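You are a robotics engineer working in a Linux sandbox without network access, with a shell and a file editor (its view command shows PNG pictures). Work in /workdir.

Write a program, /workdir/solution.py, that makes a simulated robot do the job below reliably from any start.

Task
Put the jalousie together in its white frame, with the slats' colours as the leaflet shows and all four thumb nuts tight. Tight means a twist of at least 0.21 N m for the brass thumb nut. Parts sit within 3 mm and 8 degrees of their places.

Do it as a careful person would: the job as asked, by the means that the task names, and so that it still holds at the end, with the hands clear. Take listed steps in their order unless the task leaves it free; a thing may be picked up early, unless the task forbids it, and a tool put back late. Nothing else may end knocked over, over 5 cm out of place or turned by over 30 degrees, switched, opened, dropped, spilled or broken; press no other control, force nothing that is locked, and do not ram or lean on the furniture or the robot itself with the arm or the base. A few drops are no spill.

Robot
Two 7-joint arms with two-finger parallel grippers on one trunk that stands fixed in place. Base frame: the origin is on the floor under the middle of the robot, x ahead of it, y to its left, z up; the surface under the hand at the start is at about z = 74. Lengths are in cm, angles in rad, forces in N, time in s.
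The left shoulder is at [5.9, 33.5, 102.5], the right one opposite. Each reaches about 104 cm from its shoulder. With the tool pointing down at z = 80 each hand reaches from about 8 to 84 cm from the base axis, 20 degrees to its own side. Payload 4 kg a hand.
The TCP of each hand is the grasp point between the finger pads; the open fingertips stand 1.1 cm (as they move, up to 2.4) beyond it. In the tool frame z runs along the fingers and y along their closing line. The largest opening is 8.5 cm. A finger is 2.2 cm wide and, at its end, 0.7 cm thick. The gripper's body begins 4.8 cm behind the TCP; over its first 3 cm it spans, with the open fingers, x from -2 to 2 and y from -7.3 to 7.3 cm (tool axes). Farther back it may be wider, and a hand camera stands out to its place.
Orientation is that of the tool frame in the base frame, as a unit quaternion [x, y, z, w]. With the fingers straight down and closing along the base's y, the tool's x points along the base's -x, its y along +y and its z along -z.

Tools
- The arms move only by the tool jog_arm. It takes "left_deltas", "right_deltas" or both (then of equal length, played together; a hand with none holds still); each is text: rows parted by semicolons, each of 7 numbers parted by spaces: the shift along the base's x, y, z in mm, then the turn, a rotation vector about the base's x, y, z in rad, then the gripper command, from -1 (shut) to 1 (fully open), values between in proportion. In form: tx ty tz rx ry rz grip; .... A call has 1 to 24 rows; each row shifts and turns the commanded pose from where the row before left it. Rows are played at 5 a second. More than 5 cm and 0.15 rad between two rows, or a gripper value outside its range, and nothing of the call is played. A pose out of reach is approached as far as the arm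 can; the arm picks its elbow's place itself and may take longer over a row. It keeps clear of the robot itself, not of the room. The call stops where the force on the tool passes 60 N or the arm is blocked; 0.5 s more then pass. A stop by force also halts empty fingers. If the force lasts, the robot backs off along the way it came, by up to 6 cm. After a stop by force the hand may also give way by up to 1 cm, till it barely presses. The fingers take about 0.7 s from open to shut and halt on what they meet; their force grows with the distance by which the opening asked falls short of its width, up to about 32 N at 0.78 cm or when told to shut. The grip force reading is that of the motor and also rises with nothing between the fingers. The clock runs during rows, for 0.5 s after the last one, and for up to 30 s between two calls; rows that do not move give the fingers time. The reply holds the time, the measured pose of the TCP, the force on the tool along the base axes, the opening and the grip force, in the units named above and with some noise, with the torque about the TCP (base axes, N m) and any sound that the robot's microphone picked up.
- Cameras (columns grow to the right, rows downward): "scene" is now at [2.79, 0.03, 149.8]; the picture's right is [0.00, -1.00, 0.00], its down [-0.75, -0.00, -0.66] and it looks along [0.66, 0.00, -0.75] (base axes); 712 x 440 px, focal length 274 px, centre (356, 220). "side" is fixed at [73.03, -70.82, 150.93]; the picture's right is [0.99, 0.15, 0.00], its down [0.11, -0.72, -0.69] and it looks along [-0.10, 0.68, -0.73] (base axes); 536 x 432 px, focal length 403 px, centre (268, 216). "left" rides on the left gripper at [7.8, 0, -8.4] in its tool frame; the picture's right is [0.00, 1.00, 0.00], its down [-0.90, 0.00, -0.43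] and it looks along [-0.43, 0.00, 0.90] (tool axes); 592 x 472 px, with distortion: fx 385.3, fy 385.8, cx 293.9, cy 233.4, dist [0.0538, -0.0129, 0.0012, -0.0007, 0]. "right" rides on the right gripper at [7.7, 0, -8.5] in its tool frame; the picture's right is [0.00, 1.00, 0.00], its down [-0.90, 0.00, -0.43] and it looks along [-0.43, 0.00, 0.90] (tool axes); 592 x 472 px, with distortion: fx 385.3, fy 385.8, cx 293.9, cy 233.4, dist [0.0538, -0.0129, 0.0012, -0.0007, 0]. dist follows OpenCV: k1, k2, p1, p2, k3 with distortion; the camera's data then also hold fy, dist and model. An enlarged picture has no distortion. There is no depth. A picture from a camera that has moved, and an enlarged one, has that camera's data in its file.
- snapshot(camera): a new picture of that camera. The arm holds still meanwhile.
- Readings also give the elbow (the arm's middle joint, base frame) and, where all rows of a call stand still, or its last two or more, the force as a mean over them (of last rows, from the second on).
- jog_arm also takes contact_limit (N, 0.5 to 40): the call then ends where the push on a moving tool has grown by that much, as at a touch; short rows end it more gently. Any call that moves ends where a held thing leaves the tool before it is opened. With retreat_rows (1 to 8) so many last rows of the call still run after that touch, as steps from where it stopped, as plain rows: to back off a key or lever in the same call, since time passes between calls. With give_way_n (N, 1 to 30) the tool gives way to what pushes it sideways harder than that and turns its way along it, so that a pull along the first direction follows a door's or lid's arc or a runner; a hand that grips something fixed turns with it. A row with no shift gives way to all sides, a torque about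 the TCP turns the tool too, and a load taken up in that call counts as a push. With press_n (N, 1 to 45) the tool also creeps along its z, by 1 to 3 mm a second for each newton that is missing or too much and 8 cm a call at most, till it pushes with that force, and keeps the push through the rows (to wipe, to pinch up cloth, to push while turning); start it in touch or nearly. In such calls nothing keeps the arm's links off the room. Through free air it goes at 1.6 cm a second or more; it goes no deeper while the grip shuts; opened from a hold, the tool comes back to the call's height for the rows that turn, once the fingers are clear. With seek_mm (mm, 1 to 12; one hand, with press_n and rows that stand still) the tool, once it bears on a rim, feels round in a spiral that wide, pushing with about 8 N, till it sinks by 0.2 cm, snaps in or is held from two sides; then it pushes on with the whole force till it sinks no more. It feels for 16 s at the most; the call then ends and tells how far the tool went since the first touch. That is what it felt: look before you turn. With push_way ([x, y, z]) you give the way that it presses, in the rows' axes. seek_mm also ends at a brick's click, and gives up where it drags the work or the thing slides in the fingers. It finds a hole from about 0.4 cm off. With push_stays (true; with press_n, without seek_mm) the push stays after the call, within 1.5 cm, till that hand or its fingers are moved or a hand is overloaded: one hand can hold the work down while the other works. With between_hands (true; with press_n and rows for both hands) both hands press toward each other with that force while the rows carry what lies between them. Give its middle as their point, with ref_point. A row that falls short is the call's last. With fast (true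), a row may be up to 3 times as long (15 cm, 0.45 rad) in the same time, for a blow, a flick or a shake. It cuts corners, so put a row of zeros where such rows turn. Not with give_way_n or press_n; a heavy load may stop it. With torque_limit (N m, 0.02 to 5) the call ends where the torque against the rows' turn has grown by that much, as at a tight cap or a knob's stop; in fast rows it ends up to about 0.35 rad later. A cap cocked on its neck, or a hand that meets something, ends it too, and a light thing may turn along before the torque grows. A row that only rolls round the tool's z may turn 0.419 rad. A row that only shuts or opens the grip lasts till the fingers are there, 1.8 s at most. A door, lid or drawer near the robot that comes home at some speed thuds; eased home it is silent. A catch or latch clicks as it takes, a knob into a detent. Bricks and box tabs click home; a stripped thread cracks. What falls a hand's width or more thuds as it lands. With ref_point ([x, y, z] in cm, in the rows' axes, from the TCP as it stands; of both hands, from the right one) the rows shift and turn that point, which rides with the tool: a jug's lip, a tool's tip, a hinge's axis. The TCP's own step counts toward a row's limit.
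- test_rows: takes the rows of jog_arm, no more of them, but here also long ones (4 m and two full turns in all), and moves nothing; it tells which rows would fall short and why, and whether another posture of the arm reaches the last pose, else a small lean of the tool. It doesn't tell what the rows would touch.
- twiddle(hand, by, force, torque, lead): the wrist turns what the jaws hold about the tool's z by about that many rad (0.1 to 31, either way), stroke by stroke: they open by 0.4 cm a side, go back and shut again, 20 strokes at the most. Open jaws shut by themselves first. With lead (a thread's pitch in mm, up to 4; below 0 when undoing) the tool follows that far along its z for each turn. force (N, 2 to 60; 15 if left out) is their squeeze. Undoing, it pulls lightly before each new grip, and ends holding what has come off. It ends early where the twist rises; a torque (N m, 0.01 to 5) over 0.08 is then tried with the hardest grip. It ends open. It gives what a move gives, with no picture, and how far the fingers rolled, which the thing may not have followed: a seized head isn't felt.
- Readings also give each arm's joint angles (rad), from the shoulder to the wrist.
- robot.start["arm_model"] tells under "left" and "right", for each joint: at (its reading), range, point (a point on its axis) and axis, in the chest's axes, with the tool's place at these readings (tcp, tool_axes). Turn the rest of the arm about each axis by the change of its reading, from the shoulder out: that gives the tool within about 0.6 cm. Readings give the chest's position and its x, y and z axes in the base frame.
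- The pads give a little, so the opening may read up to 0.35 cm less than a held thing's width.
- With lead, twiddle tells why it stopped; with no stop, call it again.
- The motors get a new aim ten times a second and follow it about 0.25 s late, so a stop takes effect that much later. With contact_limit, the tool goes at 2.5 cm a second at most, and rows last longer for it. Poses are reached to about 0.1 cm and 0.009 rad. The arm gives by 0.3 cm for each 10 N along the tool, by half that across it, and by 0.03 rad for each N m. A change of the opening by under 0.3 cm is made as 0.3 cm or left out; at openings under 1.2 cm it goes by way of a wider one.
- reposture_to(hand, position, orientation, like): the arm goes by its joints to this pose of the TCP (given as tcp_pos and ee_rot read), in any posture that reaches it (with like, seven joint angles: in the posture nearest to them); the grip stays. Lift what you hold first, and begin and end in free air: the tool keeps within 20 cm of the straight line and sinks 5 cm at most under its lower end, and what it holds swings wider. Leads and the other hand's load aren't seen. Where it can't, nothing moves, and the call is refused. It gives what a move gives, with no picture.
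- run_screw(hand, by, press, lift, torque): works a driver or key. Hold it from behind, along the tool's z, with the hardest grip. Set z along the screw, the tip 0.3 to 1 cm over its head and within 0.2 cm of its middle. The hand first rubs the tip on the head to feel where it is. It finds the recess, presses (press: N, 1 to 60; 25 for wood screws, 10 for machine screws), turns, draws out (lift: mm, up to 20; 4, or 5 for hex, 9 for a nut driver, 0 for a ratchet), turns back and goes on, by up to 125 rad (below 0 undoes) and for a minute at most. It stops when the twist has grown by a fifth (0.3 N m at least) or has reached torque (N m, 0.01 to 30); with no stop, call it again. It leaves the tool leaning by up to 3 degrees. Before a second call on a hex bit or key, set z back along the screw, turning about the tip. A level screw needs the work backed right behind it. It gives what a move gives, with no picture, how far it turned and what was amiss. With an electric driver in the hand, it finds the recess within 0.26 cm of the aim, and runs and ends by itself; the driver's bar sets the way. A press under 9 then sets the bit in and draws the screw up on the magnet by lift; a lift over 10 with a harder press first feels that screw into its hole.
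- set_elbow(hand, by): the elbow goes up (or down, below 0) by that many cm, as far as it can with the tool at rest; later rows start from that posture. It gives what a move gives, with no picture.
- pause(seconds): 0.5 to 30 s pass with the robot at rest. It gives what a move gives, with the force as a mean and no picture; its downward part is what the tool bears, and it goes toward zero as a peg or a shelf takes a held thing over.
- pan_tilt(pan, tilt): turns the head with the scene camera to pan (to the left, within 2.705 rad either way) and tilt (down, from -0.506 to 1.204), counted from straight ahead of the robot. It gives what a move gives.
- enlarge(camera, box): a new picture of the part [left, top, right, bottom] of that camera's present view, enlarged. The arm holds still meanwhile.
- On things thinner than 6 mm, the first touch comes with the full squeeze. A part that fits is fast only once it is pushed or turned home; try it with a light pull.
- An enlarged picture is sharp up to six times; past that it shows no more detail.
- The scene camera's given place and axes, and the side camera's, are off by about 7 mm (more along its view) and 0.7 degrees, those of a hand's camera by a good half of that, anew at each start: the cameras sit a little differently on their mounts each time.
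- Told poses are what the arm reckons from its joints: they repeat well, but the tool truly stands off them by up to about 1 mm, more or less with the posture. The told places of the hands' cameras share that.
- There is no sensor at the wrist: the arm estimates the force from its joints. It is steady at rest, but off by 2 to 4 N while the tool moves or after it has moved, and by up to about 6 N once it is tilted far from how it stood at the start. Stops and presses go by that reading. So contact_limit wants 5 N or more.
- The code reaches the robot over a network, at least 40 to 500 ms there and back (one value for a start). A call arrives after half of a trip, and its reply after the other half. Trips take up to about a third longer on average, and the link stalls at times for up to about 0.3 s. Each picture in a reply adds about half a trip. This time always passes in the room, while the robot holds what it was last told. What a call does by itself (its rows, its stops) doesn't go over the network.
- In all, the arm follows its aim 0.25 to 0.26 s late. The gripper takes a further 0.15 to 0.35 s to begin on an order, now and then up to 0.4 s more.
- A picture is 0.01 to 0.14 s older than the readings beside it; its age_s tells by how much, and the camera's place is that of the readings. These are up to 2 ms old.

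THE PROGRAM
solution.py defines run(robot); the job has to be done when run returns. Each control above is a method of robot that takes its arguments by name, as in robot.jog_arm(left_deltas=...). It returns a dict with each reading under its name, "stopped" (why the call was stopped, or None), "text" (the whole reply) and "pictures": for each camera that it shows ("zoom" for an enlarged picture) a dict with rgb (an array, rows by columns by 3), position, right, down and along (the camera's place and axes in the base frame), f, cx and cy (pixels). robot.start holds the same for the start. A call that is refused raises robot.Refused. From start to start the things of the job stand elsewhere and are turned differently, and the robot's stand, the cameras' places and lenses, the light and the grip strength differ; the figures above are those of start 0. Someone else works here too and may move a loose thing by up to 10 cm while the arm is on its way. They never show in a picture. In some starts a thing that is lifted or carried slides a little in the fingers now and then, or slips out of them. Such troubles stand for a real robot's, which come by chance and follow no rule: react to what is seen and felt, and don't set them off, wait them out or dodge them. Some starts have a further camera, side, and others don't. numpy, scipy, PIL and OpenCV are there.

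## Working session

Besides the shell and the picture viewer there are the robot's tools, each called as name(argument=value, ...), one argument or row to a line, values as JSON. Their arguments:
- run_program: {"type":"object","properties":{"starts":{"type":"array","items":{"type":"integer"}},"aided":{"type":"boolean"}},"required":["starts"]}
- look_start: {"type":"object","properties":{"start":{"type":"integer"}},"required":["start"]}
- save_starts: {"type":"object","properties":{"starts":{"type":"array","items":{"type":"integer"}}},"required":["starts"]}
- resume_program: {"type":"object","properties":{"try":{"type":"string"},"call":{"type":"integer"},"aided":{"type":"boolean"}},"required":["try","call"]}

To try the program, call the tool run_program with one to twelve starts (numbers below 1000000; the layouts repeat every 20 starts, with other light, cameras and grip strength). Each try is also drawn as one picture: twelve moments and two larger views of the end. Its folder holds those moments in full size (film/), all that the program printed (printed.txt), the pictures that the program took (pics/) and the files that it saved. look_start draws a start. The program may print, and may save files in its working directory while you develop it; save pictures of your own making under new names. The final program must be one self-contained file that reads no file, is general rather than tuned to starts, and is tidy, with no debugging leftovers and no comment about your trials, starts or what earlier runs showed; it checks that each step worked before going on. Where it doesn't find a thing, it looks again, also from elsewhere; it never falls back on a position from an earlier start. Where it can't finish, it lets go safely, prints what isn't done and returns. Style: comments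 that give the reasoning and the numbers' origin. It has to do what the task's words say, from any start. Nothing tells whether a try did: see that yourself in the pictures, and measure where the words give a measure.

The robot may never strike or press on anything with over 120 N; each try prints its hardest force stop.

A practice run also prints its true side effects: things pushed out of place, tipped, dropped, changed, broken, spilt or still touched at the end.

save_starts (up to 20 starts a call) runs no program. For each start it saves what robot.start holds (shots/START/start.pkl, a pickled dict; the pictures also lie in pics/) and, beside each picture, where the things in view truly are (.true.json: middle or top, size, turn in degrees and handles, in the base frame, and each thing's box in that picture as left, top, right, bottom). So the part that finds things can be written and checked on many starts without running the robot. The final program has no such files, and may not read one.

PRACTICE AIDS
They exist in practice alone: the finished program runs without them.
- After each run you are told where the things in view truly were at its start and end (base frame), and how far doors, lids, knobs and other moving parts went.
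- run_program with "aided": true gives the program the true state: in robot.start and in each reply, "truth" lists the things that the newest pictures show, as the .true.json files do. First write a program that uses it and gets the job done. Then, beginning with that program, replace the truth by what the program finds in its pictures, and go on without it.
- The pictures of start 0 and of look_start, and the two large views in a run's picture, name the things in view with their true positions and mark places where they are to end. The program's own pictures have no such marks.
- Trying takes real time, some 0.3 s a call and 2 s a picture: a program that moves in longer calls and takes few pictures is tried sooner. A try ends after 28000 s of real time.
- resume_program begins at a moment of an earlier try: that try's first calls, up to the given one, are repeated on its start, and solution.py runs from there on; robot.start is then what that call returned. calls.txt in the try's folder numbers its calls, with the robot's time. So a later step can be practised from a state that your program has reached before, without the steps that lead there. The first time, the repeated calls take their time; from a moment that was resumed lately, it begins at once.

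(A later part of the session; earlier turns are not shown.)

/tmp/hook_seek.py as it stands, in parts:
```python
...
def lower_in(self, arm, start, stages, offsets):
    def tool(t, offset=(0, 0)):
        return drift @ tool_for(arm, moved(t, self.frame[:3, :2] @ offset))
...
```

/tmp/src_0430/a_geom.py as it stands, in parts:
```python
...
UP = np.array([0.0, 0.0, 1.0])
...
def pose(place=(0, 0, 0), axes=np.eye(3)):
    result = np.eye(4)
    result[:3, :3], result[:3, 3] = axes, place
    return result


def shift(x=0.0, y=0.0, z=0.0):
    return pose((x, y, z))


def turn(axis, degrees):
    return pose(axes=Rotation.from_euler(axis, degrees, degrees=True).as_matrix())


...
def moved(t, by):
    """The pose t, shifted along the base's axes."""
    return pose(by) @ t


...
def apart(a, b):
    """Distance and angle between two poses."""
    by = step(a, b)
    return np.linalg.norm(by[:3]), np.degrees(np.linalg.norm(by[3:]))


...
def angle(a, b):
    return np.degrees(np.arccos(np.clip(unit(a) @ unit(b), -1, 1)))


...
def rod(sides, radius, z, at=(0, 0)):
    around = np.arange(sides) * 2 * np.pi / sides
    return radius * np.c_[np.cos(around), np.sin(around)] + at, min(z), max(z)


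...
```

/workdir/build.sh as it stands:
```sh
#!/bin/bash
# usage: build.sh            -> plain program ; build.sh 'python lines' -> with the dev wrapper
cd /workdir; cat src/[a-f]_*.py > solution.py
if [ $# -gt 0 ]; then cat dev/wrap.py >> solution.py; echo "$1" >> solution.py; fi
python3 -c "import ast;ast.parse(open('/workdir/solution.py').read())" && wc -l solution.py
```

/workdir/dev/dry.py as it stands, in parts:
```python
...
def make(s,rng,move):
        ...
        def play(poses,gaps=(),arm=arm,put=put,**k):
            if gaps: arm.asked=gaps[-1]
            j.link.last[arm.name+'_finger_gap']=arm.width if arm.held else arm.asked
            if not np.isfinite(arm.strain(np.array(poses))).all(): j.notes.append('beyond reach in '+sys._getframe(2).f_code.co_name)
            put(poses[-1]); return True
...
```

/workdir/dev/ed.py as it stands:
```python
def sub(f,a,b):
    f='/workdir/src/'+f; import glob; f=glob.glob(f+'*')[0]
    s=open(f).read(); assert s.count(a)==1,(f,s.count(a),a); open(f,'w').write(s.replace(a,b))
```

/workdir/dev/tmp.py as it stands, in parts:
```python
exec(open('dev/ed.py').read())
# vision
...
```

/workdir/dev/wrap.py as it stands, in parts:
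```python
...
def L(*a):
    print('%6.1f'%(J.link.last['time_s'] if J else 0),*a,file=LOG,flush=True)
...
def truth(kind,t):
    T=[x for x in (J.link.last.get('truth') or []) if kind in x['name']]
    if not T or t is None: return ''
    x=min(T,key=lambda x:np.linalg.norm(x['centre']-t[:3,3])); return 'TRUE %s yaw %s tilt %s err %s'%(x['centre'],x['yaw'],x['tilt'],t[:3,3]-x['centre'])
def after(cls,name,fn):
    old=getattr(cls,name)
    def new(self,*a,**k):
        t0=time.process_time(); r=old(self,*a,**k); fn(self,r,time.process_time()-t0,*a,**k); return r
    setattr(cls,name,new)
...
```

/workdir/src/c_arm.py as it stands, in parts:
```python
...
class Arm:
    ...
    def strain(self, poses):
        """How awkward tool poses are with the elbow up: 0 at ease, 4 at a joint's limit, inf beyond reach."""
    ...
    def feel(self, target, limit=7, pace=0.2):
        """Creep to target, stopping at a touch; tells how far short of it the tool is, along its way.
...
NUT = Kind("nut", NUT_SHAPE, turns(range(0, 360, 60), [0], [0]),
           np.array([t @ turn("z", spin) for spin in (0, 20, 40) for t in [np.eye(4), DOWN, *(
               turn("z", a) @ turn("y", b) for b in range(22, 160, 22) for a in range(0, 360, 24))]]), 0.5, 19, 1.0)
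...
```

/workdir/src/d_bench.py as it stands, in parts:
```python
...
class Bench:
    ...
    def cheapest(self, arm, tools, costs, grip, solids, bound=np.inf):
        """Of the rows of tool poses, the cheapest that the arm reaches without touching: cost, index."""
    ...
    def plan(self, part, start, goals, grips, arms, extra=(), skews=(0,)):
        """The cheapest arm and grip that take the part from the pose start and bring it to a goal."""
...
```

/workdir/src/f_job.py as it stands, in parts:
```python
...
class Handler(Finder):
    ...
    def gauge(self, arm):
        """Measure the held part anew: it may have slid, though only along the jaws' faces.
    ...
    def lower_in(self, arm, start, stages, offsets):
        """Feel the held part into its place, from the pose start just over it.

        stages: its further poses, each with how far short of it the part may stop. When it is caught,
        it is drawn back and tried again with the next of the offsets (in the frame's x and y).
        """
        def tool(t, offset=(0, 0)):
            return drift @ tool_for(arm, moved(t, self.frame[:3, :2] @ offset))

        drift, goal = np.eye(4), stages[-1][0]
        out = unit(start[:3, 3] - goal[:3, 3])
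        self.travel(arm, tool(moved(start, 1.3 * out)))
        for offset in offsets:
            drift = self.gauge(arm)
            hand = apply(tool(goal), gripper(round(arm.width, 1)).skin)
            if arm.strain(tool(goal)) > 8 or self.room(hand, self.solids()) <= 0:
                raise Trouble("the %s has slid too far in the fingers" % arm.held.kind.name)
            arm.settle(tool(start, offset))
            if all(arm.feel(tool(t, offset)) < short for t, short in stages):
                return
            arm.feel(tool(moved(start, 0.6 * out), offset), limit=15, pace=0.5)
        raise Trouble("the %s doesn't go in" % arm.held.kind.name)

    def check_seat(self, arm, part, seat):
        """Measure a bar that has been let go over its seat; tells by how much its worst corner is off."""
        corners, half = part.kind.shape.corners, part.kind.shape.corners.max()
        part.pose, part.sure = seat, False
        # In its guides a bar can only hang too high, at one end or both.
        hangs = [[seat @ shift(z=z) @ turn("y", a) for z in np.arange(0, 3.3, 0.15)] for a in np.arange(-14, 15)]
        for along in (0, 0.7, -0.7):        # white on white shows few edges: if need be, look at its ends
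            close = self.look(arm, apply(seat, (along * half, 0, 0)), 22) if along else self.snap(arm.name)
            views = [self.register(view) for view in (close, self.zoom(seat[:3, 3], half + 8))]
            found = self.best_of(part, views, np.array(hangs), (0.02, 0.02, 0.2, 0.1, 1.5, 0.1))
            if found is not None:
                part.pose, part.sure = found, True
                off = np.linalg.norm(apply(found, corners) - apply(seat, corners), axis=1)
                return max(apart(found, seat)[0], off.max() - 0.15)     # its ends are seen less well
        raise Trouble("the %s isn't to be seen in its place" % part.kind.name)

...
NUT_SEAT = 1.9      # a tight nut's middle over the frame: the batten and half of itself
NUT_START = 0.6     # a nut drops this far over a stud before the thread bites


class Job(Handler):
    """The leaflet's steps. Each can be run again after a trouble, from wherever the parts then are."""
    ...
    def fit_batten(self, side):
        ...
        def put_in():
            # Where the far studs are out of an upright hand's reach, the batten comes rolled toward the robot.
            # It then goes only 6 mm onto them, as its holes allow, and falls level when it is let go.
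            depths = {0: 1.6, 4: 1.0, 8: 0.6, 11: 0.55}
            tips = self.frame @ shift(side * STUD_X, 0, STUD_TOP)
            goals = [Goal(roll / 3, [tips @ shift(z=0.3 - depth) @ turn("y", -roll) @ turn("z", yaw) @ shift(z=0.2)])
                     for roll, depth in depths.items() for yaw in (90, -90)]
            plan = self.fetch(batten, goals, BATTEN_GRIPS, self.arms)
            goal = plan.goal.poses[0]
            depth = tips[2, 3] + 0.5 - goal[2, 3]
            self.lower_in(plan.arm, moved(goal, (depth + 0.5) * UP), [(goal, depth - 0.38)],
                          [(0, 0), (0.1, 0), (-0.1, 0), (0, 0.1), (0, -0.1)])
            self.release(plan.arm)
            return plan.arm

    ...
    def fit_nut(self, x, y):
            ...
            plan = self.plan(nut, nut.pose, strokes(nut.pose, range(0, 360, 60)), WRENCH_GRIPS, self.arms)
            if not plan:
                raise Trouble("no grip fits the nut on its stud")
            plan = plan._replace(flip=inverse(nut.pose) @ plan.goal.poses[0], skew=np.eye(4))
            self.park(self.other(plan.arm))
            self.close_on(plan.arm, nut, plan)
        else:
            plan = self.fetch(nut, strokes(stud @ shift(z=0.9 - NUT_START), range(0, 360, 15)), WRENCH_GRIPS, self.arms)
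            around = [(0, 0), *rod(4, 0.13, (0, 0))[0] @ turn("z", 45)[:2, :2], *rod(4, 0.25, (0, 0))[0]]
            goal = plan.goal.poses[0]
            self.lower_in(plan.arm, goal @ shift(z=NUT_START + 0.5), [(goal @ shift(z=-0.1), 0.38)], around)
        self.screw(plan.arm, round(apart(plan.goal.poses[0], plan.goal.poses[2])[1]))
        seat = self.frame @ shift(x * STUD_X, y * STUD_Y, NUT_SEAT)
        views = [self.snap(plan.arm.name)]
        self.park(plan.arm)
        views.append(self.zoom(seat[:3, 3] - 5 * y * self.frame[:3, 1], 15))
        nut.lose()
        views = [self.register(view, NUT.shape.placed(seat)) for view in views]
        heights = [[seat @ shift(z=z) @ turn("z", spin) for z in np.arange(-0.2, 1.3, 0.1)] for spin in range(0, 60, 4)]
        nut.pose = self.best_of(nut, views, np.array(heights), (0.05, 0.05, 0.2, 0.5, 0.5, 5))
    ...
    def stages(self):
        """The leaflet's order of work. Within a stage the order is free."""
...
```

```bash
cd /workdir; wc /tmp/dry1.txt /tmp/dry2.txt; cat dev/dry.py | head -120; cat src/d_bench.py
```

```text
 0  0  0 /tmp/dry1.txt
 1 15 86 /tmp/dry2.txt
 1 15 86 total
"""Dry run of the planning (perfect arms and vision) for whole layouts; usage: dry.py lo hi moved_rounds"""
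exec(open('/workdir/dev/drop.py').read().split("if __name__")[0])
FR={0:(74,-.5),1:(64,-5.5),2:(69,-.5),3:(69,-5.5),4:(59,-5.5),5:(64,4.5),6:(69,-5.5),7:(69,-.5),8:(59,4.5),9:(69,-10.5),10:(64,-10.5),11:(74,-5.5),12:(74,-10.5),13:(64,-5.5),14:(59,-10.5),15:(69,-5.5),18:(69,-5.5),16:(64,-5.5),17:(69,-.5),19:(54,-5.5)}
def nuts_of(s):
    T={}
    for f in glob.glob('/workdir/shots/%d/pics/*.true.json'%s):
        d=json.load(open(f)); d=d if isinstance(d,list) else d.get('things',d)
        for x in d:
            if 'thumb' in x['name']: T[tuple(x['centre'])]=(x['yaw'],x.get('tilt'))
    return [shift(*p)@turn('z',y)@turn('y',t if t>5 else 0) for p,(y,t) in T.items()]
def make(s,rng,move):
    j=state('024_start45','s01'); new=shift(FR[s][0]-.1+rng.normal()*.1,FR[s][1]+rng.normal()*.1,j.frame[2,3])@turn('z',rng.normal()*.3); M=new@inverse(j.frame)
    j.frame=new; j.fixtures=[f.placed(M) for f in j.fixtures]
    for p in j.slats+j.battens: p.pose=M@p.pose
    truth=dict(zip(j.nuts,nuts_of(s)))
    for n in j.nuts: n.pose=truth[n]
    for n in j.nuts:
        while move:
            t=moved(truth[n],np.r_[rng.uniform(-10,10,2),0])@turn('z',rng.uniform(0,360)); l=apply(inverse(j.frame),t[:3,3])
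            if np.linalg.norm(t[:2,3]-truth[n][:2,3])>10 or l[0]<-19.5 or l[0]>11 or l[1]<-43.5 or abs(l[0])<10 and abs(l[1])<15: continue
            ok=[z for z in (.9,1.7) if j.room(apply(pose((*t[:2,3],j.table+z+.1),upright(t)[:3,:3]),NUT_SHAPE.skin),j.solids(n))>0.03]
            if ok and (ok[0]==.9 or min(f.distance(np.r_[t[:2,3],j.table+.1]) for f in j.fixtures)<-0.05):
                n.pose=truth[n]=pose((*t[:2,3],j.table+ok[0]),upright(t)[:3,:3]); break
    j.notes=[]
    for arm in j.arms:
        def put(t,arm=arm):
            arm.aim=t; j.link.last[arm.name+'_tcp_pos']=t[:3,3]; j.link.last[arm.name+'_ee_rot']=Rotation.from_matrix(t[:3,:3]).as_quat()
        def play(poses,gaps=(),arm=arm,put=put,**k):
            if gaps: arm.asked=gaps[-1]
            j.link.last[arm.name+'_finger_gap']=arm.width if arm.held else arm.asked
            if not np.isfinite(arm.strain(np.array(poses))).all(): j.notes.append('beyond reach in '+sys._getframe(2).f_code.co_name)
            put(poses[-1]); return True
        def swing(t,arm=arm,put=put):
            if t is not arm.home: j.notes.append('swing from '+sys._getframe(2).f_code.co_name)
            put(t)
        arm.play=play; arm.can_follow=lambda p:True; arm.swing_to=swing; arm.settle=lambda t,put=put:put(t); put(arm.home)
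    class V: pass
    def snap(c): v=V(); a=getattr(j,c); v.eye=(a.pose@a.camera)[:3,3]; v.pose=a.pose@a.camera; return v
    j.snap=snap; j.zoom=lambda *a:None; j.register=lambda v,*a:v; j.follow_frame=lambda:j.park(*j.arms); j.map_table=j.follow_frame
    def close_on(arm,part,plan):
        t=part.pose@plan.flip; arm.asked=plan.grip.opening; j.travel(arm,t@plan.grip.tool@plan.skew@back(HOVER)); arm.play([t@plan.grip.tool])
        arm.held,arm.grasp,arm.width,part.pose=part,inverse(plan.grip.tool),plan.grip.width,None; arm.asked=0; j.link.last[arm.name+'_finger_gap']=arm.width
    j.close_on=close_on; j.gauge=lambda arm:np.eye(4)
    def locate(part):
        if not part.sure:
            j.look_twice(part.pose[:3,3],part.kind.viewing); part.sure=True
            if part.kind is NUT and abs(part.pose[2,2])>.75 and part.pose[2,3]<j.table+1.5: part.pose=pose((*part.pose[:2,3],j.table+.9),upright(part.pose)[:3,:3])
    j.locate=locate
    def spot():
        j.park(*j.arms)
        for n in j.nuts: n.sure=n.fitted
    j.spot_nuts=spot
    def check_seat(arm,part,seat): part.pose=seat; part.sure=True; return 0
    j.check_seat=check_seat
    def screw(arm,stroke):
        arm.let_go(); arm.jaws(3.7); arm.move(arm.aim@back(2),arm.raised(arm.aim@back(HOVER-1),0))
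    j.screw=screw; j.best_of=lambda nut,v,h,sl:h[0,2]
    return j,truth
def whole(c):
    s,move,first=c; rng=np.random.default_rng(s*100+move); j,truth=make(s,rng,move); out=[]; t0=time.time()
    if first>8:
        for k,p in enumerate(j.slats): p.pose=j.frame@shift(y=SLOT_MOUTHS[k])@turn('x',35)@shift(z=-2.39); p.fitted=True
    for i,(name,act) in enumerate(sum(j.stages(),[])):
        if i<first: continue
        for k in range(4):
            j.notes=[]
            try: act(); e=None
            except Trouble as x: e=str(x); j.stand_down()
            if e or j.notes: out.append((name,e,j.notes))
            if not e: break
    return c,out,[apply(inverse(j.frame),truth[n][:3,3]).round(1).tolist() for n in j.nuts if not n.fitted],time.time()-t0
if __name__=='__main__':
    first,m0,m1=map(int,sys.argv[1:4])
    for c,out,left,dt in Pool(2).imap(whole,[(s,m,first) for m in range(m0,m1) for s in range(20)]):
        if out or left: print(c,out,left,'%.0fs'%dt,flush=True)


# -------------------------------------------------------------------- the bench and the ways

@functools.lru_cache(None)
def swept_hand(opening, width):
    """Points on the hand as it comes in along its axis and then closes."""
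    coming = [gripper(round(opening, 1)).skin - distance * UP for distance in (0, 1.5, 3.5, HOVER)]
    return np.vstack([gripper(round(width, 1)).skin] + coming)


# poses: those that the part goes through at this goal, the one where it is let go first.
Goal = namedtuple("Goal", "cost poses")
Plan = namedtuple("Plan", "cost arm grip flip skew goal")


class Bench:
    """What is known to stand on the table, and how the arms get about among it."""

    CELL, MAP_FROM = 0.5, np.array([-30.0, -60.0])      # the map of the table, in the frame's axes

    def __init__(self, robot):
        self.link = Link(robot)
        self.left, self.right = self.arms = Arm(self.link, "left"), Arm(self.link, "right")
        self.frame = self.bare = None
        self.table = 74.0       # as told, until the frame's height is measured
        self.fixtures = []
        self.slats = [Part(SLAT, colour) for colour in ("yellow", "teal") for _ in range(4)]
        self.battens = [Part(BATTEN, "white") for _ in range(2)]
        self.nuts = [Part(NUT, "yellow") for _ in range(4)]

    @property
    def parts(self):
        return self.slats + self.battens + self.nuts

    def other(self, arm):
        return self.right if arm is self.left else self.left

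    def part_solids(self, but=None, colour=None, sure=False):
        return [solid for part in self.parts
                if part is not but and part.pose is not None and colour in (None, part.colour) and part.sure >= sure
                for solid in part.kind.shape.placed(part.pose)]

    def solids(self, but=None, sure=False):
        return self.fixtures + FRAME.placed(self.frame) + self.part_solids(but, sure=sure)

    def before_leaflets(self, points):
        """How far points are in front of the leaflets. These stand 4 cm behind the frame and are
        26.5 cm high; some lean back, and one that is turned about leans out over its foot."""
        local = apply(inverse(self.frame), points)
        height = local[..., 2] + FRAME_HEIGHT
        return np.maximum(13 + np.clip(0.73 * (26.5 - height), 0, 0.5 * np.abs(height)) - local[..., 0], height - 27)

    def room(self, points, solids, enough=3.0):
        """The least distance of points from the table, the leaflets and the solids, up to enough."""
        least = min(enough, points[:, 2].min() - self.table, self.before_leaflets(points).min())
        points = points[points[:, 2] < max(solid.centre[2] + min(solid.radius, 8) for solid in solids) + enough]
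        low, high = points.min(0, initial=FAR), points.max(0, initial=-FAR)
        for solid in solids:
            if np.linalg.norm(np.clip(solid.centre, low, high) - solid.centre) < solid.radius + least and least > 0:
                least = min(least, solid.distance(points).min())
        return least

    def bare_around(self, points):
        """The radius of bare table under each point."""
        cells = (apply(inverse(self.frame), points)[..., :2] - self.MAP_FROM) / self.CELL
        return ndimage.map_coordinates(self.bare, np.moveaxis(cells, -1, 0), order=1)

    def spots(self, part, near):
        """Poses for a part to rest in on bare table in front of the frame, the best first."""
        places = np.array([(x, y, -FRAME_HEIGHT) for x in np.arange(-22, -9, 0.5) for y in range(-32, 40, 2)])
        half = part.kind.shape.corners[:, 0].max()
        footprints = apply(self.frame, places[:, None] + np.linspace(-half, half, 9)[:, None] * (0, 1, 0))
        bare = self.bare_around(footprints).min(1)
        # Beyond 6.5 cm, room to topple without leaving the table, a short carry counts for more.
        merit = np.minimum(bare, 6.5) - 0.04 * np.linalg.norm(footprints[:, 4] - near, axis=1)
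        chosen = []
        for i in np.argsort(-merit):
            if bare[i] > 3 and all(np.linalg.norm(places[i] - places[j]) > 3.5 for j in chosen):
                chosen.append(i)
                t = self.frame @ pose(places[i]) @ turn("z", 90) @ shift(z=-part.kind.shape.corners[:, 2].min())
                if self.room(apply(t, part.kind.shape.skin) + 1.5 * UP, self.solids(part)) > 1.4:
                    yield t

    def cheapest(self, arm, tools, costs, grip, solids, bound=np.inf):
        """Of the rows of tool poses, the cheapest that the arm reaches without touching: cost, index."""
        strain = np.maximum(arm.strain(tools), arm.strain(tools @ back(4))).max(1)
        totals, best = np.where(strain < 5, costs + strain, np.inf), None
        for i in np.argsort(totals):
            if totals[i] >= bound:
                break
            points = np.vstack([apply(t, swept_hand(grip.opening, grip.width)) for t in tools[i]])
            room = self.room(points, solids, 0.6)
            if room > 0.07:
                # Things that aren't modelled, like another kit's, can only stand where the table isn't bare.
                low = points[points[:, 2] < self.table + 3]
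                total = totals[i] + 4 * (0.6 - room) + (np.mean(self.bare_around(low) < 0.5) if len(low) else 0)
                if total < bound:
                    bound, best = total, i
        return bound, best

    def pick(self, arm, part, start, grip, skews, solids, bound=np.inf):
        """The cheapest way to set this grip on the part at the pose start: cost, flip, skew; or None."""
        # Jaws that come a little askew set the part straight as they close, but push it about.
        tips = shift(z=fingertip(grip.width) - 0.5)
        picks = [(flip, tips @ turn("x", a) @ inverse(tips), abs(a) / 2) for flip in part.kind.flips for a in skews]
        tools = np.array([[start @ flip @ grip.tool @ skew] for flip, skew, _ in picks])
        cost, best = self.cheapest(arm, tools, grip.cost + np.array([p[2] for p in picks]), grip, solids, bound)
        return None if best is None else (cost, *picks[best][:2])

    def plan(self, part, start, goals, grips, arms, extra=(), skews=(0,)):
        """The cheapest arm and grip that take the part from the pose start and bring it to a goal."""
        solids, best, bound = self.solids(part) + list(extra), None, np.inf
        ends, end_costs = np.array([goal.poses for goal in goals]), np.array([goal.cost for goal in goals])
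        for arm, grip in sorted(itertools.product(arms, grips), key=lambda choice: choice[1].cost):
            pick = self.pick(arm, part, start, grip, skews, solids, bound)
            if pick:
                release = grip._replace(opening=min(grip.opening, grip.width + (0.65 if grip.width < 1 else 1.2)))
                cost, end = self.cheapest(arm, ends @ grip.tool, pick[0] + end_costs, release, solids, bound)
                if end is not None:
                    best, bound = Plan(cost, arm, grip, *pick[1:], goals[end]), cost
        return best

    def routes(self, arm, end):
        """Corners of clear ways to the tool pose end, the lowest first: what slips has less far to fall."""
        start, solids = arm.aim, self.solids() + self.other(arm).solids()
        cloud = gripper(round(max(arm.gap, arm.asked), 1)).skin
        if arm.held:
            cloud, margin, floor = np.vstack([cloud, apply(arm.grasp, arm.held.kind.shape.skin)]), 0.9, 0
        else:
            margin, floor = 2.5, self.table + 13       # high enough for the things that aren't modelled
        margin = min(self.room(apply(t, cloud), solids, margin) for t in (start, end)) - 0.05
        ahead, most_strain = self.frame[:3, 0], max(12, arm.strain(start) + 1)

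        def drawn_back(t, clearance):
            return moved(t, min(0, self.before_leaflets(apply(t, cloud)).min() - clearance) * ahead)

        # Under a leaning leaflet the hand has to go level for a bit. In the end half the margin has to do.
        for share, clearance, rise in itertools.product((1, 0.5), (0, 5), (0, 0.7, 1.5, 2.5, 3.5, 5, 7, 10, 14)):
            level = max(floor, min(start[2, 3], end[2, 3])) + rise
            first, last = drawn_back(start, clearance), drawn_back(end, clearance)
            a, b = (drawn_back(arm.raised(t, level), margin + 0.3) for t in (first, last))
            # Straight across, or drawn toward the robot first: out of the rack, or away from the leaflets.
            front = min(a[:3, 3] @ ahead, b[:3, 3] @ ahead)
            lines = [front] if arm.held else [front, front - 8]     # a held part stays over the table
            detours = [[moved(t, (line - t[:3, 3] @ ahead) * ahead) for t in (a, b)] for line in lines]
            for via in [[]] + detours:
                corners = [first, a, *via, b, last, end]
                poses = np.array(trace([start] + corners, 1.0 if arm.held else 2.5))
                points = (cloud @ poses[:, :3, :3].swapaxes(1, 2) + poses[:, None, :3, 3]).reshape(-1, 3)
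                if arm.strain(poses).max() < most_strain and self.room(points, solids, margin) >= share * margin:
                    yield corners

    def travel(self, arm, end):
        for corners in itertools.islice(self.routes(arm, end), 4):
            if arm.can_follow(trace([arm.aim] + corners, 4.0)):
                return arm.move(*corners, pace=3.0 if arm.held else 4.5)
        # The present posture is in the way: change it well above the table and clear of the leaflets.
        start, above = (arm.raised(moved(t, -max(0, 18 - self.before_leaflets(t[:3, 3])) * self.frame[:3, 0]),
                                   self.table + 20) for t in (arm.aim, end))
        arm.move(arm.raised(arm.aim, min(arm.aim[2, 3] + 5, start[2, 3])), start)
        arm.swing_to(above)
        for corners in itertools.islice(self.routes(arm, end), 1):
            return arm.move(*corners, pace=3.0)
        raise Trouble("no clear way for the %s arm" % arm.name)

    def park(self, *arms):
        for arm in arms:
            if apart(arm.aim, arm.home)[0] > 2:
                self.travel(arm, arm.home)
                arm.swing_to(arm.home)
```

```bash
cd /workdir; export OMP_NUM_THREADS=1 OPENBLAS_NUM_THREADS=1; cat > dev/q40.py <<'EOF'
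exec(open('/workdir/dev/dry.py').read().split("\nif __name__")[0])
np.set_printoptions(precision=2,suppress=True)
def sh(t): return '%s%s'%(t[:3,3].round(2),Rotation.from_matrix(t[:3,:3]).as_euler('xyz',degrees=True).round(1))
rng=np.random.default_rng(1400); j,truth=make(14,rng,0)
ol=j.lift
def lift(arm):
    a=arm.aim; ol(arm); print('lift',arm.name,sh(a),arm.strain(a),'->',sh(arm.aim),arm.strain(arm.aim), np.linalg.norm(arm.aim[:3,3]-arm.hand*arm.aim[:3,2]-arm.shoulder), arm.upper+arm.fore)
j.lift=lift
for i,(name,act) in enumerate(sum(j.stages(),[])):
    if 1<=i<=8: j.notes=[]; act(); print(name,j.notes)
EOF
python dev/q40.py
```

```text
lift right [59.96  9.02 79.9 ][179.3 -15.1   0.3] 0.17835032986277902 -> [59.96  9.05 82.9 ][179.3 -15.1   0.3] 0.16092064532925202 63.58219887263365 73.51401001179883
slat 1 []
lift right [60.09 19.8  79.9 ][-179.4  -15.1   -0.2] 2.6888112383254037 -> [60.09 19.76 82.9 ][-179.4  -15.1   -0.2] 2.980792932501302 70.81313165406608 73.51401001179883
slat 2 []
lift right [59.98 11.7  79.89][179.6 -15.1   0.3] 0.18920392938874636 -> [59.98 11.72 82.89][179.6 -15.1   0.3] 0.20606621577005857 65.27656520683374 73.51401001179883
slat 3 []
lift right [59.95 22.5  79.88][-179.5  -15.1   -0.1] 4.682566054678809 -> [59.95 22.47 82.88][-179.5  -15.1   -0.1] inf 72.83559234802226 73.51401001179883
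slat 4 ['beyond reach in lift', 'swing from lower_in']
lift right [59.97 14.4  79.88][179.8 -15.2   0.2] 0.5094090136056304 -> [59.97 14.4  82.88][179.8 -15.2   0.2] 0.6283276917242521 67.06139526466646 73.51401001179883
slat 5 []
lift left [60.41 25.22 79.8 ][179.8   0.1  -0.1] 0.0 -> [60.41 25.22 82.8 ][179.8   0.1  -0.1] 0.0 56.44590527080655 73.53234037635393
lift right [46.35 17.64 79.15][180.  -5.  90.] 0.017285294367206078 -> [46.35 17.64 80.35][180.  -5.  90.] 0.017176221296690324 63.56281404388853 73.51401001179883
slat 6 []
lift right [59.99 17.12 79.91][179.3 -14.9   0.1] 1.5997669456058814 -> [59.99 17.16 82.91][179.3 -14.9   0.1] 1.858816890379148 69.39683625631761 73.51401001179883
slat 7 []
lift left [60.29 27.91 79.83][-179.8    0.1    0. ] 0.0 -> [60.29 27.9  82.03][-179.8    0.1    0. ] 0.0 55.86565593848915 73.53234037635393
lift right [46.35 17.64 79.15][180.  -5.  90.] 0.017285294367206078 -> [46.35 17.64 80.35][180.  -5.  90.] 0.017176221296690324 63.56281404388853 73.51401001179883
slat 8 []
```

```bash
cd /workdir; export OMP_NUM_THREADS=1 OPENBLAS_NUM_THREADS=1; grep -n "def moved" -A6 src/a_geom.py; grep -n "def rod" -A8 src/a_geom.py; cat > /tmp/e.py <<'EOF'
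exec(open('dev/ed.py').read())
sub('d_','''        cost, best = self.cheapest(arm, tools, grip.cost + np.array([p[2] for p in picks]), grip, solids, bound)
''','''        stretched = np.isinf(arm.strain(moved(tools[:, 0], 3 * UP)))     # no reach left to lift it with
        costs = grip.cost + np.array([p[2] for p in picks]) + 3 * stretched
        cost, best = self.cheapest(arm, tools, costs, grip, solids, bound)
''')
sub('f_','''            if all(arm.feel(tool(t, offset)) < short for t, short in stages):
                return
''','''            if all(arm.feel(tool(t, offset)) < short for t, short in stages):
                return
            if arm.held.kind is NUT and self.seek_stud(arm, tool(goal)[2, 3], stages[-1][1]):
                return
''')
sub('f_','''    def check_seat(self''','''    def seek_stud(self, arm, height, short):
        """Feel round with a nut that bears on its stud's end; tells whether the tool has sunk to this height.

        The bore catches from 1 mm off, and the arm and the cameras can be off by 3 mm together.
        """
        arm.play([arm.aim] * 2, press_n=5, seek_mm=5, push_way=[0, 0, -1])
        arm.aim = arm.pose
        sunk = arm.feel(pose((*arm.pose[:2, 3], height), arm.aim[:3, :3])) < short
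        self.gauge(arm)
        # The rubbing can tip the nut in the jaws, and a cocked nut would spoil the thread.
        if sunk and angle((arm.pose @ arm.grasp)[:3, 2], UP) < 3:
            return True
        arm.feel(moved(arm.pose, UP), limit=15, pace=0.5)
        return False

    def check_seat(self''')
sub('f_','''            around = [(0, 0), *rod(4, 0.13, (0, 0))[0] @ turn("z", 45)[:2, :2], *rod(4, 0.25, (0, 0))[0]]
            goal = plan.goal.poses[0]
            self.lower_in(plan.arm, goal @ shift(z=NUT_START + 0.5), [(goal @ shift(z=-0.1), 0.38)], around)
''','''            goal = plan.goal.poses[0]
            self.lower_in(plan.arm, goal @ shift(z=NUT_START + 0.5), [(goal @ shift(z=-0.1), 0.38)], ROUND_STUD)
''')
sub('f_','''            self.lower_in(plan.arm, moved(goal, (depth + 0.5) * UP), [(goal, depth - 0.38)],
                          [(0, 0), (0.1, 0), (-0.1, 0), (0, 0.1), (0, -0.1)])
''','''            self.lower_in(plan.arm, moved(goal, (depth + 0.5) * UP), [(goal, depth - 0.38)], ROUND_STUD)
''')
sub('f_','''NUT_START = 0.6     # a nut drops this far over a stud before the thread bites
''','''NUT_START = 0.6     # a nut drops this far over a stud before the thread bites
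# Aims round a stud, a hole's play apart.
ROUND_STUD = [(0, 0), (0.1, 0), (-0.1, 0), (0, 0.1), (0, -0.1), (0.15, 0.15), (-0.15, -0.15), (0.15, -0.15), (-0.15, 0.15)]
''')
EOF
python /tmp/e.py; awk 'length>120' src/*.py; python dev/q40.py | grep -A1 "slat 3"; for r in runs/*/log.txt; do n=$(grep -c "STEP \(9\|10\) " $r); if [ $n -gt 0 ]; then echo -n "$r: "; awk '/STEP/{if(s)printf "%d ", c; s=($3==9||$3==10); c=0} /gauge/{c++} END{if(s)printf "%d", c; print ""}' $r; fi; done
```

```text
45:def moved(t, by):
46-    """The pose t, shifted along the base's axes."""
47-    return pose(by) @ t
48-
49-
50-def twist(steps):
51-    """Poses from rows of (shift, rotation vector in rad)."""
104:def rod(sides, radius, z, at=(0, 0)):
105-    around = np.arange(sides) * 2 * np.pi / sides
106-    return radius * np.c_[np.cos(around), np.sin(around)] + at, min(z), max(z)
107-
108-
109-def ring(radius, centre, facing):
110-    """The rim of a round hole or stud, as marks (from, to, the normal of the face they lie in)."""
111-    corners = np.c_[rod(12, radius * 1.035, (0, 0))[0], np.zeros(12)] + centre   # 1 / cos 15 deg
112-    return [(a, b, facing * UP) for a, b in zip(corners, np.roll(corners, -1, 0))]
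ROUND_STUD = [(0, 0), (0.1, 0), (-0.1, 0), (0, 0.1), (0, -0.1), (0.15, 0.15), (-0.15, -0.15), (0.15, -0.15), (-0.15, 0.15)]
slat 3 []
lift right [59.95 22.5  79.88][-179.5  -15.1   -0.1] 4.682566054678809 -> [59.95 22.47 82.88][-179.5  -15.1   -0.1] inf 72.83559234802226 73.51401001179883
runs/014_start1/log.txt: 0
runs/014_start19/log.txt: 1 1 
runs/015_start1/log.txt: 1 1 
runs/016_start0/log.txt: 1 1 
runs/016_start10/log.txt: 1 1 
runs/016_start12/log.txt: 1 1 
runs/016_start14/log.txt: 1 1 
runs/016_start19/log.txt: 1 1 
runs/016_start6/log.txt: 1 1 
runs/017_start20/log.txt: 1 1 
runs/017_start32/log.txt: 1 1 
runs/017_start39/log.txt: 1 1 
runs/024_start40/log.txt: 1 1 
runs/024_start45/log.txt: 1 1 
runs/024_start52/log.txt: 1 1 
runs/024_start59/log.txt: 1 1 
runs/025_start12/log.txt: 1 1
runs/025_start19/log.txt: 1 1
runs/027_start203/log.txt: 1 1
runs/027_start208/log.txt: 1 0
runs/027_start210/log.txt: 2 1
runs/027_start211/log.txt: 1 0
runs/027_start216/log.txt: 1 1
runs/027_start219/log.txt: 1 1
runs/028_start210/log.txt: 1 1
runs/028_start211/log.txt: 1 1
runs/029_start213/log.txt: 4 0
runs/029_start214/log.txt: 1 1
runs/030_start213/log.txt: 1 1
runs/030_start214/log.txt: 1 1
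```

```bash
cd /workdir; export OMP_NUM_THREADS=1 OPENBLAS_NUM_THREADS=1; cat > /tmp/e.py <<'EOF'
exec(open('dev/ed.py').read())
sub('d_','''        stretched = np.isinf(arm.strain(moved(tools[:, 0], 3 * UP)))     # no reach left to lift it with
        costs = grip.cost + np.array([p[2] for p in picks]) + 3 * stretched
        cost, best = self.cheapest(arm, tools, costs, grip, solids, bound)
''','''        cost, best = self.cheapest(arm, tools, grip.cost + np.array([p[2] for p in picks]), grip, solids, bound)
''')
sub('d_','arm.strain(poses).max() < most_strain','arm.strain(poses).max() <= most_strain')
sub('f_','''# Aims round a stud, a hole's play apart.
ROUND_STUD = [(0, 0), (0.1, 0), (-0.1, 0), (0, 0.1), (0, -0.1), (0.15, 0.15), (-0.15, -0.15), (0.15, -0.15), (-0.15, 0.15)]
''','''# Aims at a stud, the nearest first; they are a hole's play apart.
ROUND_STUD = sorted(itertools.product((0, 0.12, -0.12), repeat=2), key=np.linalg.norm)
''')
EOF
python /tmp/e.py; awk 'length>120' src/*.py; python dev/q40.py | grep -A2 "slat 3"; cat > /tmp/hook.py <<'EOF'
RESUME='/tmp/r319.pkl'; ONLY=[12]
ROUND_STUD=[(0.15,0.1),(0.2,-0.1),(0,0),(0,0)]
after(Handler,'seek_stud',lambda s,r,dt,arm,*a:L('  SEEK',r,truth('nut',arm.pose@arm.grasp)))
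EOF
./build.sh "$(cat /tmp/hook.py)"
```

```text
slat 3 []
lift right [59.95 22.5  79.88][-179.5  -15.1   -0.1] 4.682566054678809 -> [59.95 22.47 82.88][-179.5  -15.1   -0.1] inf 72.83559234802226 73.51401001179883
slat 4 ['beyond reach in lift']
2130 solution.py
```

resume_program(
  try="031_start319",
  call=556,
  aided=true,
)

```text
start 319: the program ran to its end; ended at 1238 s after 116 calls; force stops 0; side effects: none; picture: runs/034_start319/film.png
truly, at the start (base frame, cm): jalousie slat middle [55.5, 32.6, 76.8], turned -90.0 degrees; jalousie slat middle [55.5, 21.8, 76.8], turned -90.0 degrees; jalousie slat middle [55.5, 29.9, 76.8], turned -90.0 degrees; jalousie slat middle [55.5, 19.1, 76.8], turned -90.0 degrees; jalousie slat middle [55.5, 27.2, 76.8], turned -90.0 degrees; jalousie slat middle [55.5, 16.4, 76.8], turned -90.0 degrees; jalousie slat middle [55.5, 24.5, 76.8], turned -90.0 degrees; jalousie slat middle [55.5, 13.7, 76.8], turned -90.0 degrees; cover batten middle [52.2, -27.0, 76.3], turned 0.0 degrees; cover batten middle [52.2, -32.8, 76.3], turned 0.0 degrees; brass thumb nut middle [41.4, -13.3, 74.9], turned 68.0 degrees; brass thumb nut middle [38.0, -40.1, 74.9], turned -175.0 degrees; brass thumb nut middle [47.9, -42.8, 75.7], turned 135.0 degrees; brass thumb nut middle [55.8, -37.6, 75.7], turned -37.0 degrees; jalousie leaflet middle [76.9, 15.7, 87.3], turned -90.0 degrees; jalousie frame middle [54.0, -5.5, 77.3], turned -90.0 degrees
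truly, at the end (base frame, cm): jalousie slat middle [54.1, 3.9, 76.3], turned 90.0 degrees; jalousie slat middle [54.0, 1.2, 76.3], turned -90.0 degrees; jalousie slat middle [54.0, -1.5, 76.3], turned 90.0 degrees; jalousie slat middle [53.9, -4.2, 76.3], turned -90.0 degrees; jalousie slat middle [54.0, -6.9, 76.3], turned 90.0 degrees; jalousie slat middle [54.0, -9.6, 76.3], turned -90.0 degrees; jalousie slat middle [54.0, -12.3, 76.3], turned -90.0 degrees; jalousie slat middle [53.9, -15.0, 76.3], turned -90.0 degrees; cover batten middle [61.4, -5.5, 78.8], turned 90.0 degrees; cover batten middle [46.7, -5.4, 78.8], turned 90.0 degrees; brass thumb nut middle [61.5, 6.9, 80.2], turned 91.0 degrees; brass thumb nut middle [38.0, -40.1, 74.9], turned -175.0 degrees; brass thumb nut middle [47.9, -42.8, 75.7], turned 135.0 degrees; brass thumb nut middle [61.4, -17.9, 80.2], turned 32.0 degrees; trigger stick middle [43.0, -67.3, 80.7], turned -90.0 degrees; lever rest middle [43.0, -62.2, 78.3], turned -90.0 degrees
done t 1238.1 pics 9
```

```bash
cd /workdir; grep -E "SEEK|gauge|feel|TROUBLE|STEP|still|best_of|Error" runs/034_start319/log.txt | sed 's/ q \[[^]]*\]//; s/err \[[^]]*\] F/F/; s/  */ /g' | cut -c1-200
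```

```text
 918.4 STEP 12 the far right nut call 556
 947.6 feel left short 0.04 F [-0.7 -1.4 1.4] 
 950.4 feel left short 0.01 F [-0.1 0. 1.3] TRUE [47.1, -37.4, 76.9] yaw -30.0 tilt 0 err [-0.09 0.14 0.04]
 953.9 gauge [ 0.06 0.06 -0.01 -0.3 0.03 -0.02] (12, [6], [1.0, 0.94]) TRUE [61.5, -18.0, 83.4] yaw 60.0 tilt 0 err [-0.15 -0.01 -0.08]
 960.1 feel left short 0.68 F [0.5 0.1 0.1] TRUE [61.5, -17.9, 81.5] yaw 60.0 tilt 0 err [-0.07 -0.06 -0.03]
 965.0 feel left short 0.12 F [-0.3 -0.6 2.6] TRUE [61.3, -17.9, 80.9] yaw 60.0 tilt 0 err [-0.12 0. 0.01]
 965.0 gauge [-0.02 -0.02 0. -0.76 0.65 -0.03] (14, [7], [1.0, 1.0]) TRUE [61.3, -17.9, 80.9] yaw 60.0 tilt 0 err [-0.14 -0.02 0.01]
 965.0 SEEK True TRUE [61.3, -17.9, 80.9] yaw 60.0 tilt 0 err [-0.14 -0.02 0.01]
1205.7 still T [ 0.21 -0.49 0.35] F [-1.7 -0.5 -0.2] gap 2.67
1208.1 still T [ 0.38 -0.45 0.21] F [-1.9 -1.6 -0.5] gap 3.75
1226.6 still T [ 0.1 -0.28 0.44] F [-5. 2.3 0.2] gap 2.6
1229.0 still T [ 0.13 -0.08 -0.01] F [-0.3 1.1 0.3] gap 3.67
1238.1 best_of nut [ 61.07 -17.91 80.33][ 0. -0.3 2.3] (17, [8, 9], [0.72, 0.95]) 0.3s TRUE [61.4, -17.9, 80.2] yaw 32.0 tilt 0 err [-0.33 -0.01 0.13]
```

```bash
cd /workdir; ./build.sh; awk 'length>120' solution.py; python dev/names.py | grep -v "unused local"; cp solution.py /tmp/final_v2.py
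```

```text
1998 solution.py
self attrs undefined {'CELL', 'MAP_FROM', 'HOME'}
```

run_program(
  starts=[322,333,303,305],
  aided=false,
)

```text
start 322: the program ran to its end; ended at 2425 s after 1076 calls; force stops 0; side effects: none; picture: runs/035_start322/film.png
truly, at the start (base frame, cm): jalousie slat middle [70.5, 37.6, 76.8], turned -90.0 degrees; jalousie slat middle [70.5, 26.8, 76.8], turned -90.0 degrees; jalousie slat middle [70.5, 34.9, 76.8], turned -90.0 degrees; jalousie slat middle [70.5, 24.1, 76.8], turned -90.0 degrees; jalousie slat middle [70.5, 32.2, 76.8], turned -90.0 degrees; jalousie slat middle [70.5, 21.4, 76.8], turned -90.0 degrees; jalousie slat middle [70.5, 29.5, 76.8], turned -90.0 degrees; jalousie slat middle [70.5, 18.7, 76.8], turned -90.0 degrees; cover batten middle [67.2, -22.0, 76.3], turned 0.0 degrees; cover batten middle [67.2, -27.8, 76.3], turned 0.0 degrees; brass thumb nut middle [79.4, -37.3, 74.9], turned 38.0 degrees; brass thumb nut middle [52.3, -11.5, 74.9], turned -174.0 degrees; brass thumb nut middle [64.8, -35.9, 75.7], turned -118.0 degrees; brass thumb nut middle [66.9, -41.4, 74.9], turned 179.0 degrees; jalousie frame middle [69.0, -0.5, 77.3], turned -90.0 degrees
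truly, at the end (base frame, cm): jalousie slat middle [69.0, 8.8, 76.3], turned 90.0 degrees; jalousie slat middle [69.1, 6.1, 76.3], turned 90.0 degrees; jalousie slat middle [69.0, 3.4, 76.3], turned 90.0 degrees; jalousie slat middle [69.1, 0.7, 76.3], turned 90.0 degrees; jalousie slat middle [69.1, -2.0, 76.3], turned 90.0 degrees; jalousie slat middle [69.0, -4.7, 76.3], turned 90.0 degrees; jalousie slat middle [69.0, -7.4, 76.3], turned 90.0 degrees; jalousie slat middle [69.0, -10.1, 76.3], turned 90.0 degrees; cover batten middle [76.5, -0.5, 78.8], turned 90.0 degrees; cover batten middle [61.5, -0.6, 78.8], turned 90.0 degrees; brass thumb nut middle [61.7, 11.9, 80.2], turned 108.0 degrees; brass thumb nut middle [76.5, 11.8, 80.2], turned 163.0 degrees; brass thumb nut middle [61.5, -12.9, 80.2], turned -65.0 degrees; brass thumb nut middle [76.3, -13.0, 80.2], turned 140.0 degrees; trigger stick middle [58.0, -62.3, 80.7], turned -90.0 degrees; lever rest middle [58.0, -57.2, 78.3], turned -90.0 degrees
the far right nut: the jaws missed the nut
The jalousie is together.

start 333: the program ran to its end; ended at 2721 s after 1220 calls; force stops 0; side effects: none; picture: runs/035_start333/film.png
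truly, at the start (base frame, cm): jalousie slat middle [65.5, 32.6, 76.8], turned -90.0 degrees; jalousie slat middle [65.5, 21.8, 76.8], turned -90.0 degrees; jalousie slat middle [65.5, 29.9, 76.8], turned -90.0 degrees; jalousie slat middle [65.5, 19.1, 76.8], turned -90.0 degrees; jalousie slat middle [65.5, 27.2, 76.8], turned -90.0 degrees; jalousie slat middle [65.5, 16.4, 76.8], turned -90.0 degrees; jalousie slat middle [65.5, 24.5, 76.8], turned -90.0 degrees; jalousie slat middle [65.5, 13.7, 76.8], turned -90.0 degrees; cover batten middle [62.2, -27.0, 76.3], turned 0.0 degrees; cover batten middle [62.2, -32.8, 76.3], turned 0.0 degrees; brass thumb nut middle [70.0, -47.7, 74.9], turned 164.0 degrees; brass thumb nut middle [48.1, -41.9, 74.9], turned 115.0 degrees; brass thumb nut middle [50.5, -20.1, 74.9], turned 45.0 degrees; brass thumb nut middle [74.2, -41.4, 74.9], turned -29.0 degrees; jalousie frame middle [64.0, -5.5, 77.3], turned -90.0 degrees; sorbet maker leaflet middle [87.1, -26.7, 87.3], turned 90.0 degrees
truly, at the end (base frame, cm): jalousie slat middle [64.1, 3.8, 76.3], turned 90.0 degrees; jalousie slat middle [64.1, 1.1, 76.3], turned 90.0 degrees; jalousie slat middle [64.0, -1.5, 76.3], turned 90.0 degrees; jalousie slat middle [64.0, -4.2, 76.3], turned 90.0 degrees; jalousie slat middle [63.9, -6.9, 76.3], turned 90.0 degrees; jalousie slat middle [64.0, -9.6, 76.3], turned -90.0 degrees; jalousie slat middle [63.9, -12.3, 76.3], turned 90.0 degrees; jalousie slat middle [63.9, -15.0, 76.3], turned -90.0 degrees; cover batten middle [71.3, -5.5, 78.8], turned 89.0 degrees; cover batten middle [56.7, -5.4, 78.8], turned 90.0 degrees; brass thumb nut middle [56.7, 6.9, 80.2], turned -102.0 degrees; brass thumb nut middle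 [71.3, -18.0, 80.2], turned -27.0 degrees; brass thumb nut middle [56.5, -17.9, 80.2], turned 119.0 degrees; brass thumb nut middle [71.5, 6.8, 80.2], turned -28.0 degrees; trigger stick middle [53.0, -67.3, 80.7], turned -90.0 degrees; lever rest middle [53.0, -62.2, 78.3], turned -90.0 degrees
slat 7: a slat slipped out of the left hand
slat 8: a slat slipped out of the right hand
the far left nut: the jaws missed the nut
the far left nut: the left arm stopped short (None)
the far left nut: the fingers met something beside the nut
the far left nut: the left arm stopped short (None)
while making room: the left arm stopped short (None)
the far left nut: the left arm stopped short (None)
the far right nut: a nut slipped out of the right hand
the far right nut: the fingers met something beside the nut
the near left nut: the fingers met something beside the nut
the near left nut: the fingers met something beside the nut
The jalousie is together.

start 303: the program ran to its end; ended at 2166 s after 965 calls; force stops 0; side effects: none; picture: runs/035_start303/film.png
truly, at the start (base frame, cm): jalousie slat middle [70.5, 32.6, 76.8], turned -90.0 degrees; jalousie slat middle [70.5, 21.8, 76.8], turned -90.0 degrees; jalousie slat middle [70.5, 29.9, 76.8], turned -90.0 degrees; jalousie slat middle [70.5, 19.1, 76.8], turned -90.0 degrees; jalousie slat middle [70.5, 27.2, 76.8], turned -90.0 degrees; jalousie slat middle [70.5, 16.4, 76.8], turned -90.0 degrees; jalousie slat middle [70.5, 24.5, 76.8], turned -90.0 degrees; jalousie slat middle [70.5, 13.7, 76.8], turned -90.0 degrees; cover batten middle [67.2, -27.0, 76.3], turned 0.0 degrees; cover batten middle [67.2, -32.8, 76.3], turned 0.0 degrees; brass thumb nut middle [56.0, -7.3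, 74.9], turned -129.0 degrees; brass thumb nut middle [55.4, -13.7, 74.9], turned -9.0 degrees; brass thumb nut middle [55.2, -18.4, 74.9], turned -97.0 degrees; brass thumb nut middle [64.1, -47.3, 74.9], turned -138.0 degrees; jalousie frame middle [69.0, -5.5, 77.3], turned -90.0 degrees; jalousie leaflet middle [91.9, 15.7, 87.3], turned -90.0 degrees
truly, at the end (base frame, cm): jalousie slat middle [69.1, 3.9, 76.3], turned 90.0 degrees; jalousie slat middle [69.1, 1.2, 76.3], turned 90.0 degrees; jalousie slat middle [69.1, -1.5, 76.3], turned 90.0 degrees; jalousie slat middle [69.0, -4.2, 76.3], turned 90.0 degrees; jalousie slat middle [69.0, -6.9, 76.3], turned 90.0 degrees; jalousie slat middle [69.0, -9.6, 76.3], turned -90.0 degrees; jalousie slat middle [68.9, -12.3, 76.3], turned 90.0 degrees; jalousie slat middle [68.9, -15.0, 76.3], turned -90.0 degrees; cover batten middle [76.4, -5.6, 78.8], turned 90.0 degrees; cover batten middle [61.7, -5.4, 78.8], turned 90.0 degrees; brass thumb nut middle [76.5, 6.9, 80.2], turned -133.0 degrees; brass thumb nut middle [61.7, 7.0, 80.2], turned -1.0 degrees; brass thumb nut middle [76.3, -17.9, 80.2], turned -166.0 degrees; brass thumb nut middle [61.5, -17.8, 80.2], turned -62.0 degrees; trigger stick middle [58.0, -67.3, 80.7], turned -90.0 degrees; lever rest middle [58.0, -62.2, 78.3], turned -90.0 degrees
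the near right nut: the right arm stopped short (None)
The jalousie is together.

start 305: the program ran to its end; ended at 2258 s after 973 calls; force stops 0; side effects: none; picture: runs/035_start305/film.png
truly, at the start (base frame, cm): jalousie slat middle [65.5, 42.6, 76.8], turned -90.0 degrees; jalousie slat middle [65.5, 31.8, 76.8], turned -90.0 degrees; jalousie slat middle [65.5, 39.9, 76.8], turned -90.0 degrees; jalousie slat middle [65.5, 29.1, 76.8], turned -90.0 degrees; jalousie slat middle [65.5, 37.2, 76.8], turned -90.0 degrees; jalousie slat middle [65.5, 26.4, 76.8], turned -90.0 degrees; jalousie slat middle [65.5, 34.5, 76.8], turned -90.0 degrees; jalousie slat middle [65.5, 23.7, 76.8], turned -90.0 degrees; cover batten middle [62.2, -17.0, 76.3], turned 0.0 degrees; cover batten middle [62.2, -22.8, 76.3], turned 0.0 degrees; brass thumb nut middle [48.8, -7.2, 74.9], turned -31.0 degrees; brass thumb nut middle [46.7, -35.8, 74.9], turned 78.0 degrees; brass thumb nut middle [52.7, -35.2, 74.9], turned 134.0 degrees; brass thumb nut middle [66.2, -30.6, 75.7], turned -99.0 degrees; jalousie frame middle [64.0, 4.5, 77.3], turned -90.0 degrees
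truly, at the end (base frame, cm): jalousie slat middle [63.8, 13.8, 76.3], turned 90.0 degrees; jalousie slat middle [63.8, 11.1, 76.3], turned 90.0 degrees; jalousie slat middle [64.0, 8.4, 76.3], turned 90.0 degrees; jalousie slat middle [63.9, 5.7, 76.3], turned 90.0 degrees; jalousie slat middle [63.8, 3.0, 76.3], turned 90.0 degrees; jalousie slat middle [63.9, 0.3, 76.3], turned 90.0 degrees; jalousie slat middle [63.9, -2.4, 76.3], turned 90.0 degrees; jalousie slat middle [63.9, -5.1, 76.3], turned 90.0 degrees; cover batten middle [71.4, 4.3, 78.8], turned -90.0 degrees; cover batten middle [56.6, 4.4, 78.8], turned 90.0 degrees; brass thumb nut middle [71.3, 16.8, 80.2], turned 51.0 degrees; brass thumb nut middle [56.5, -8.0, 80.2], turned -177.0 degrees; brass thumb nut middle [56.5, 16.8, 80.2], turned 141.0 degrees; brass thumb nut middle [71.3, -8.0, 80.2], turned -39.0 degrees; trigger stick middle [53.0, -57.3, 80.7], turned -90.0 degrees; lever rest middle [53.0, -52.2, 78.3], turned -90.0 degrees
slat 1: the slat can't be pushed home
slat 1: the slat can't be pushed home
slat 1: the slat can't be pushed home
slat 1: the slat can't be pushed home
slat 1: the slat can't be pushed home
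slat 3: the slat lies where no grip fits
The jalousie is together.
```

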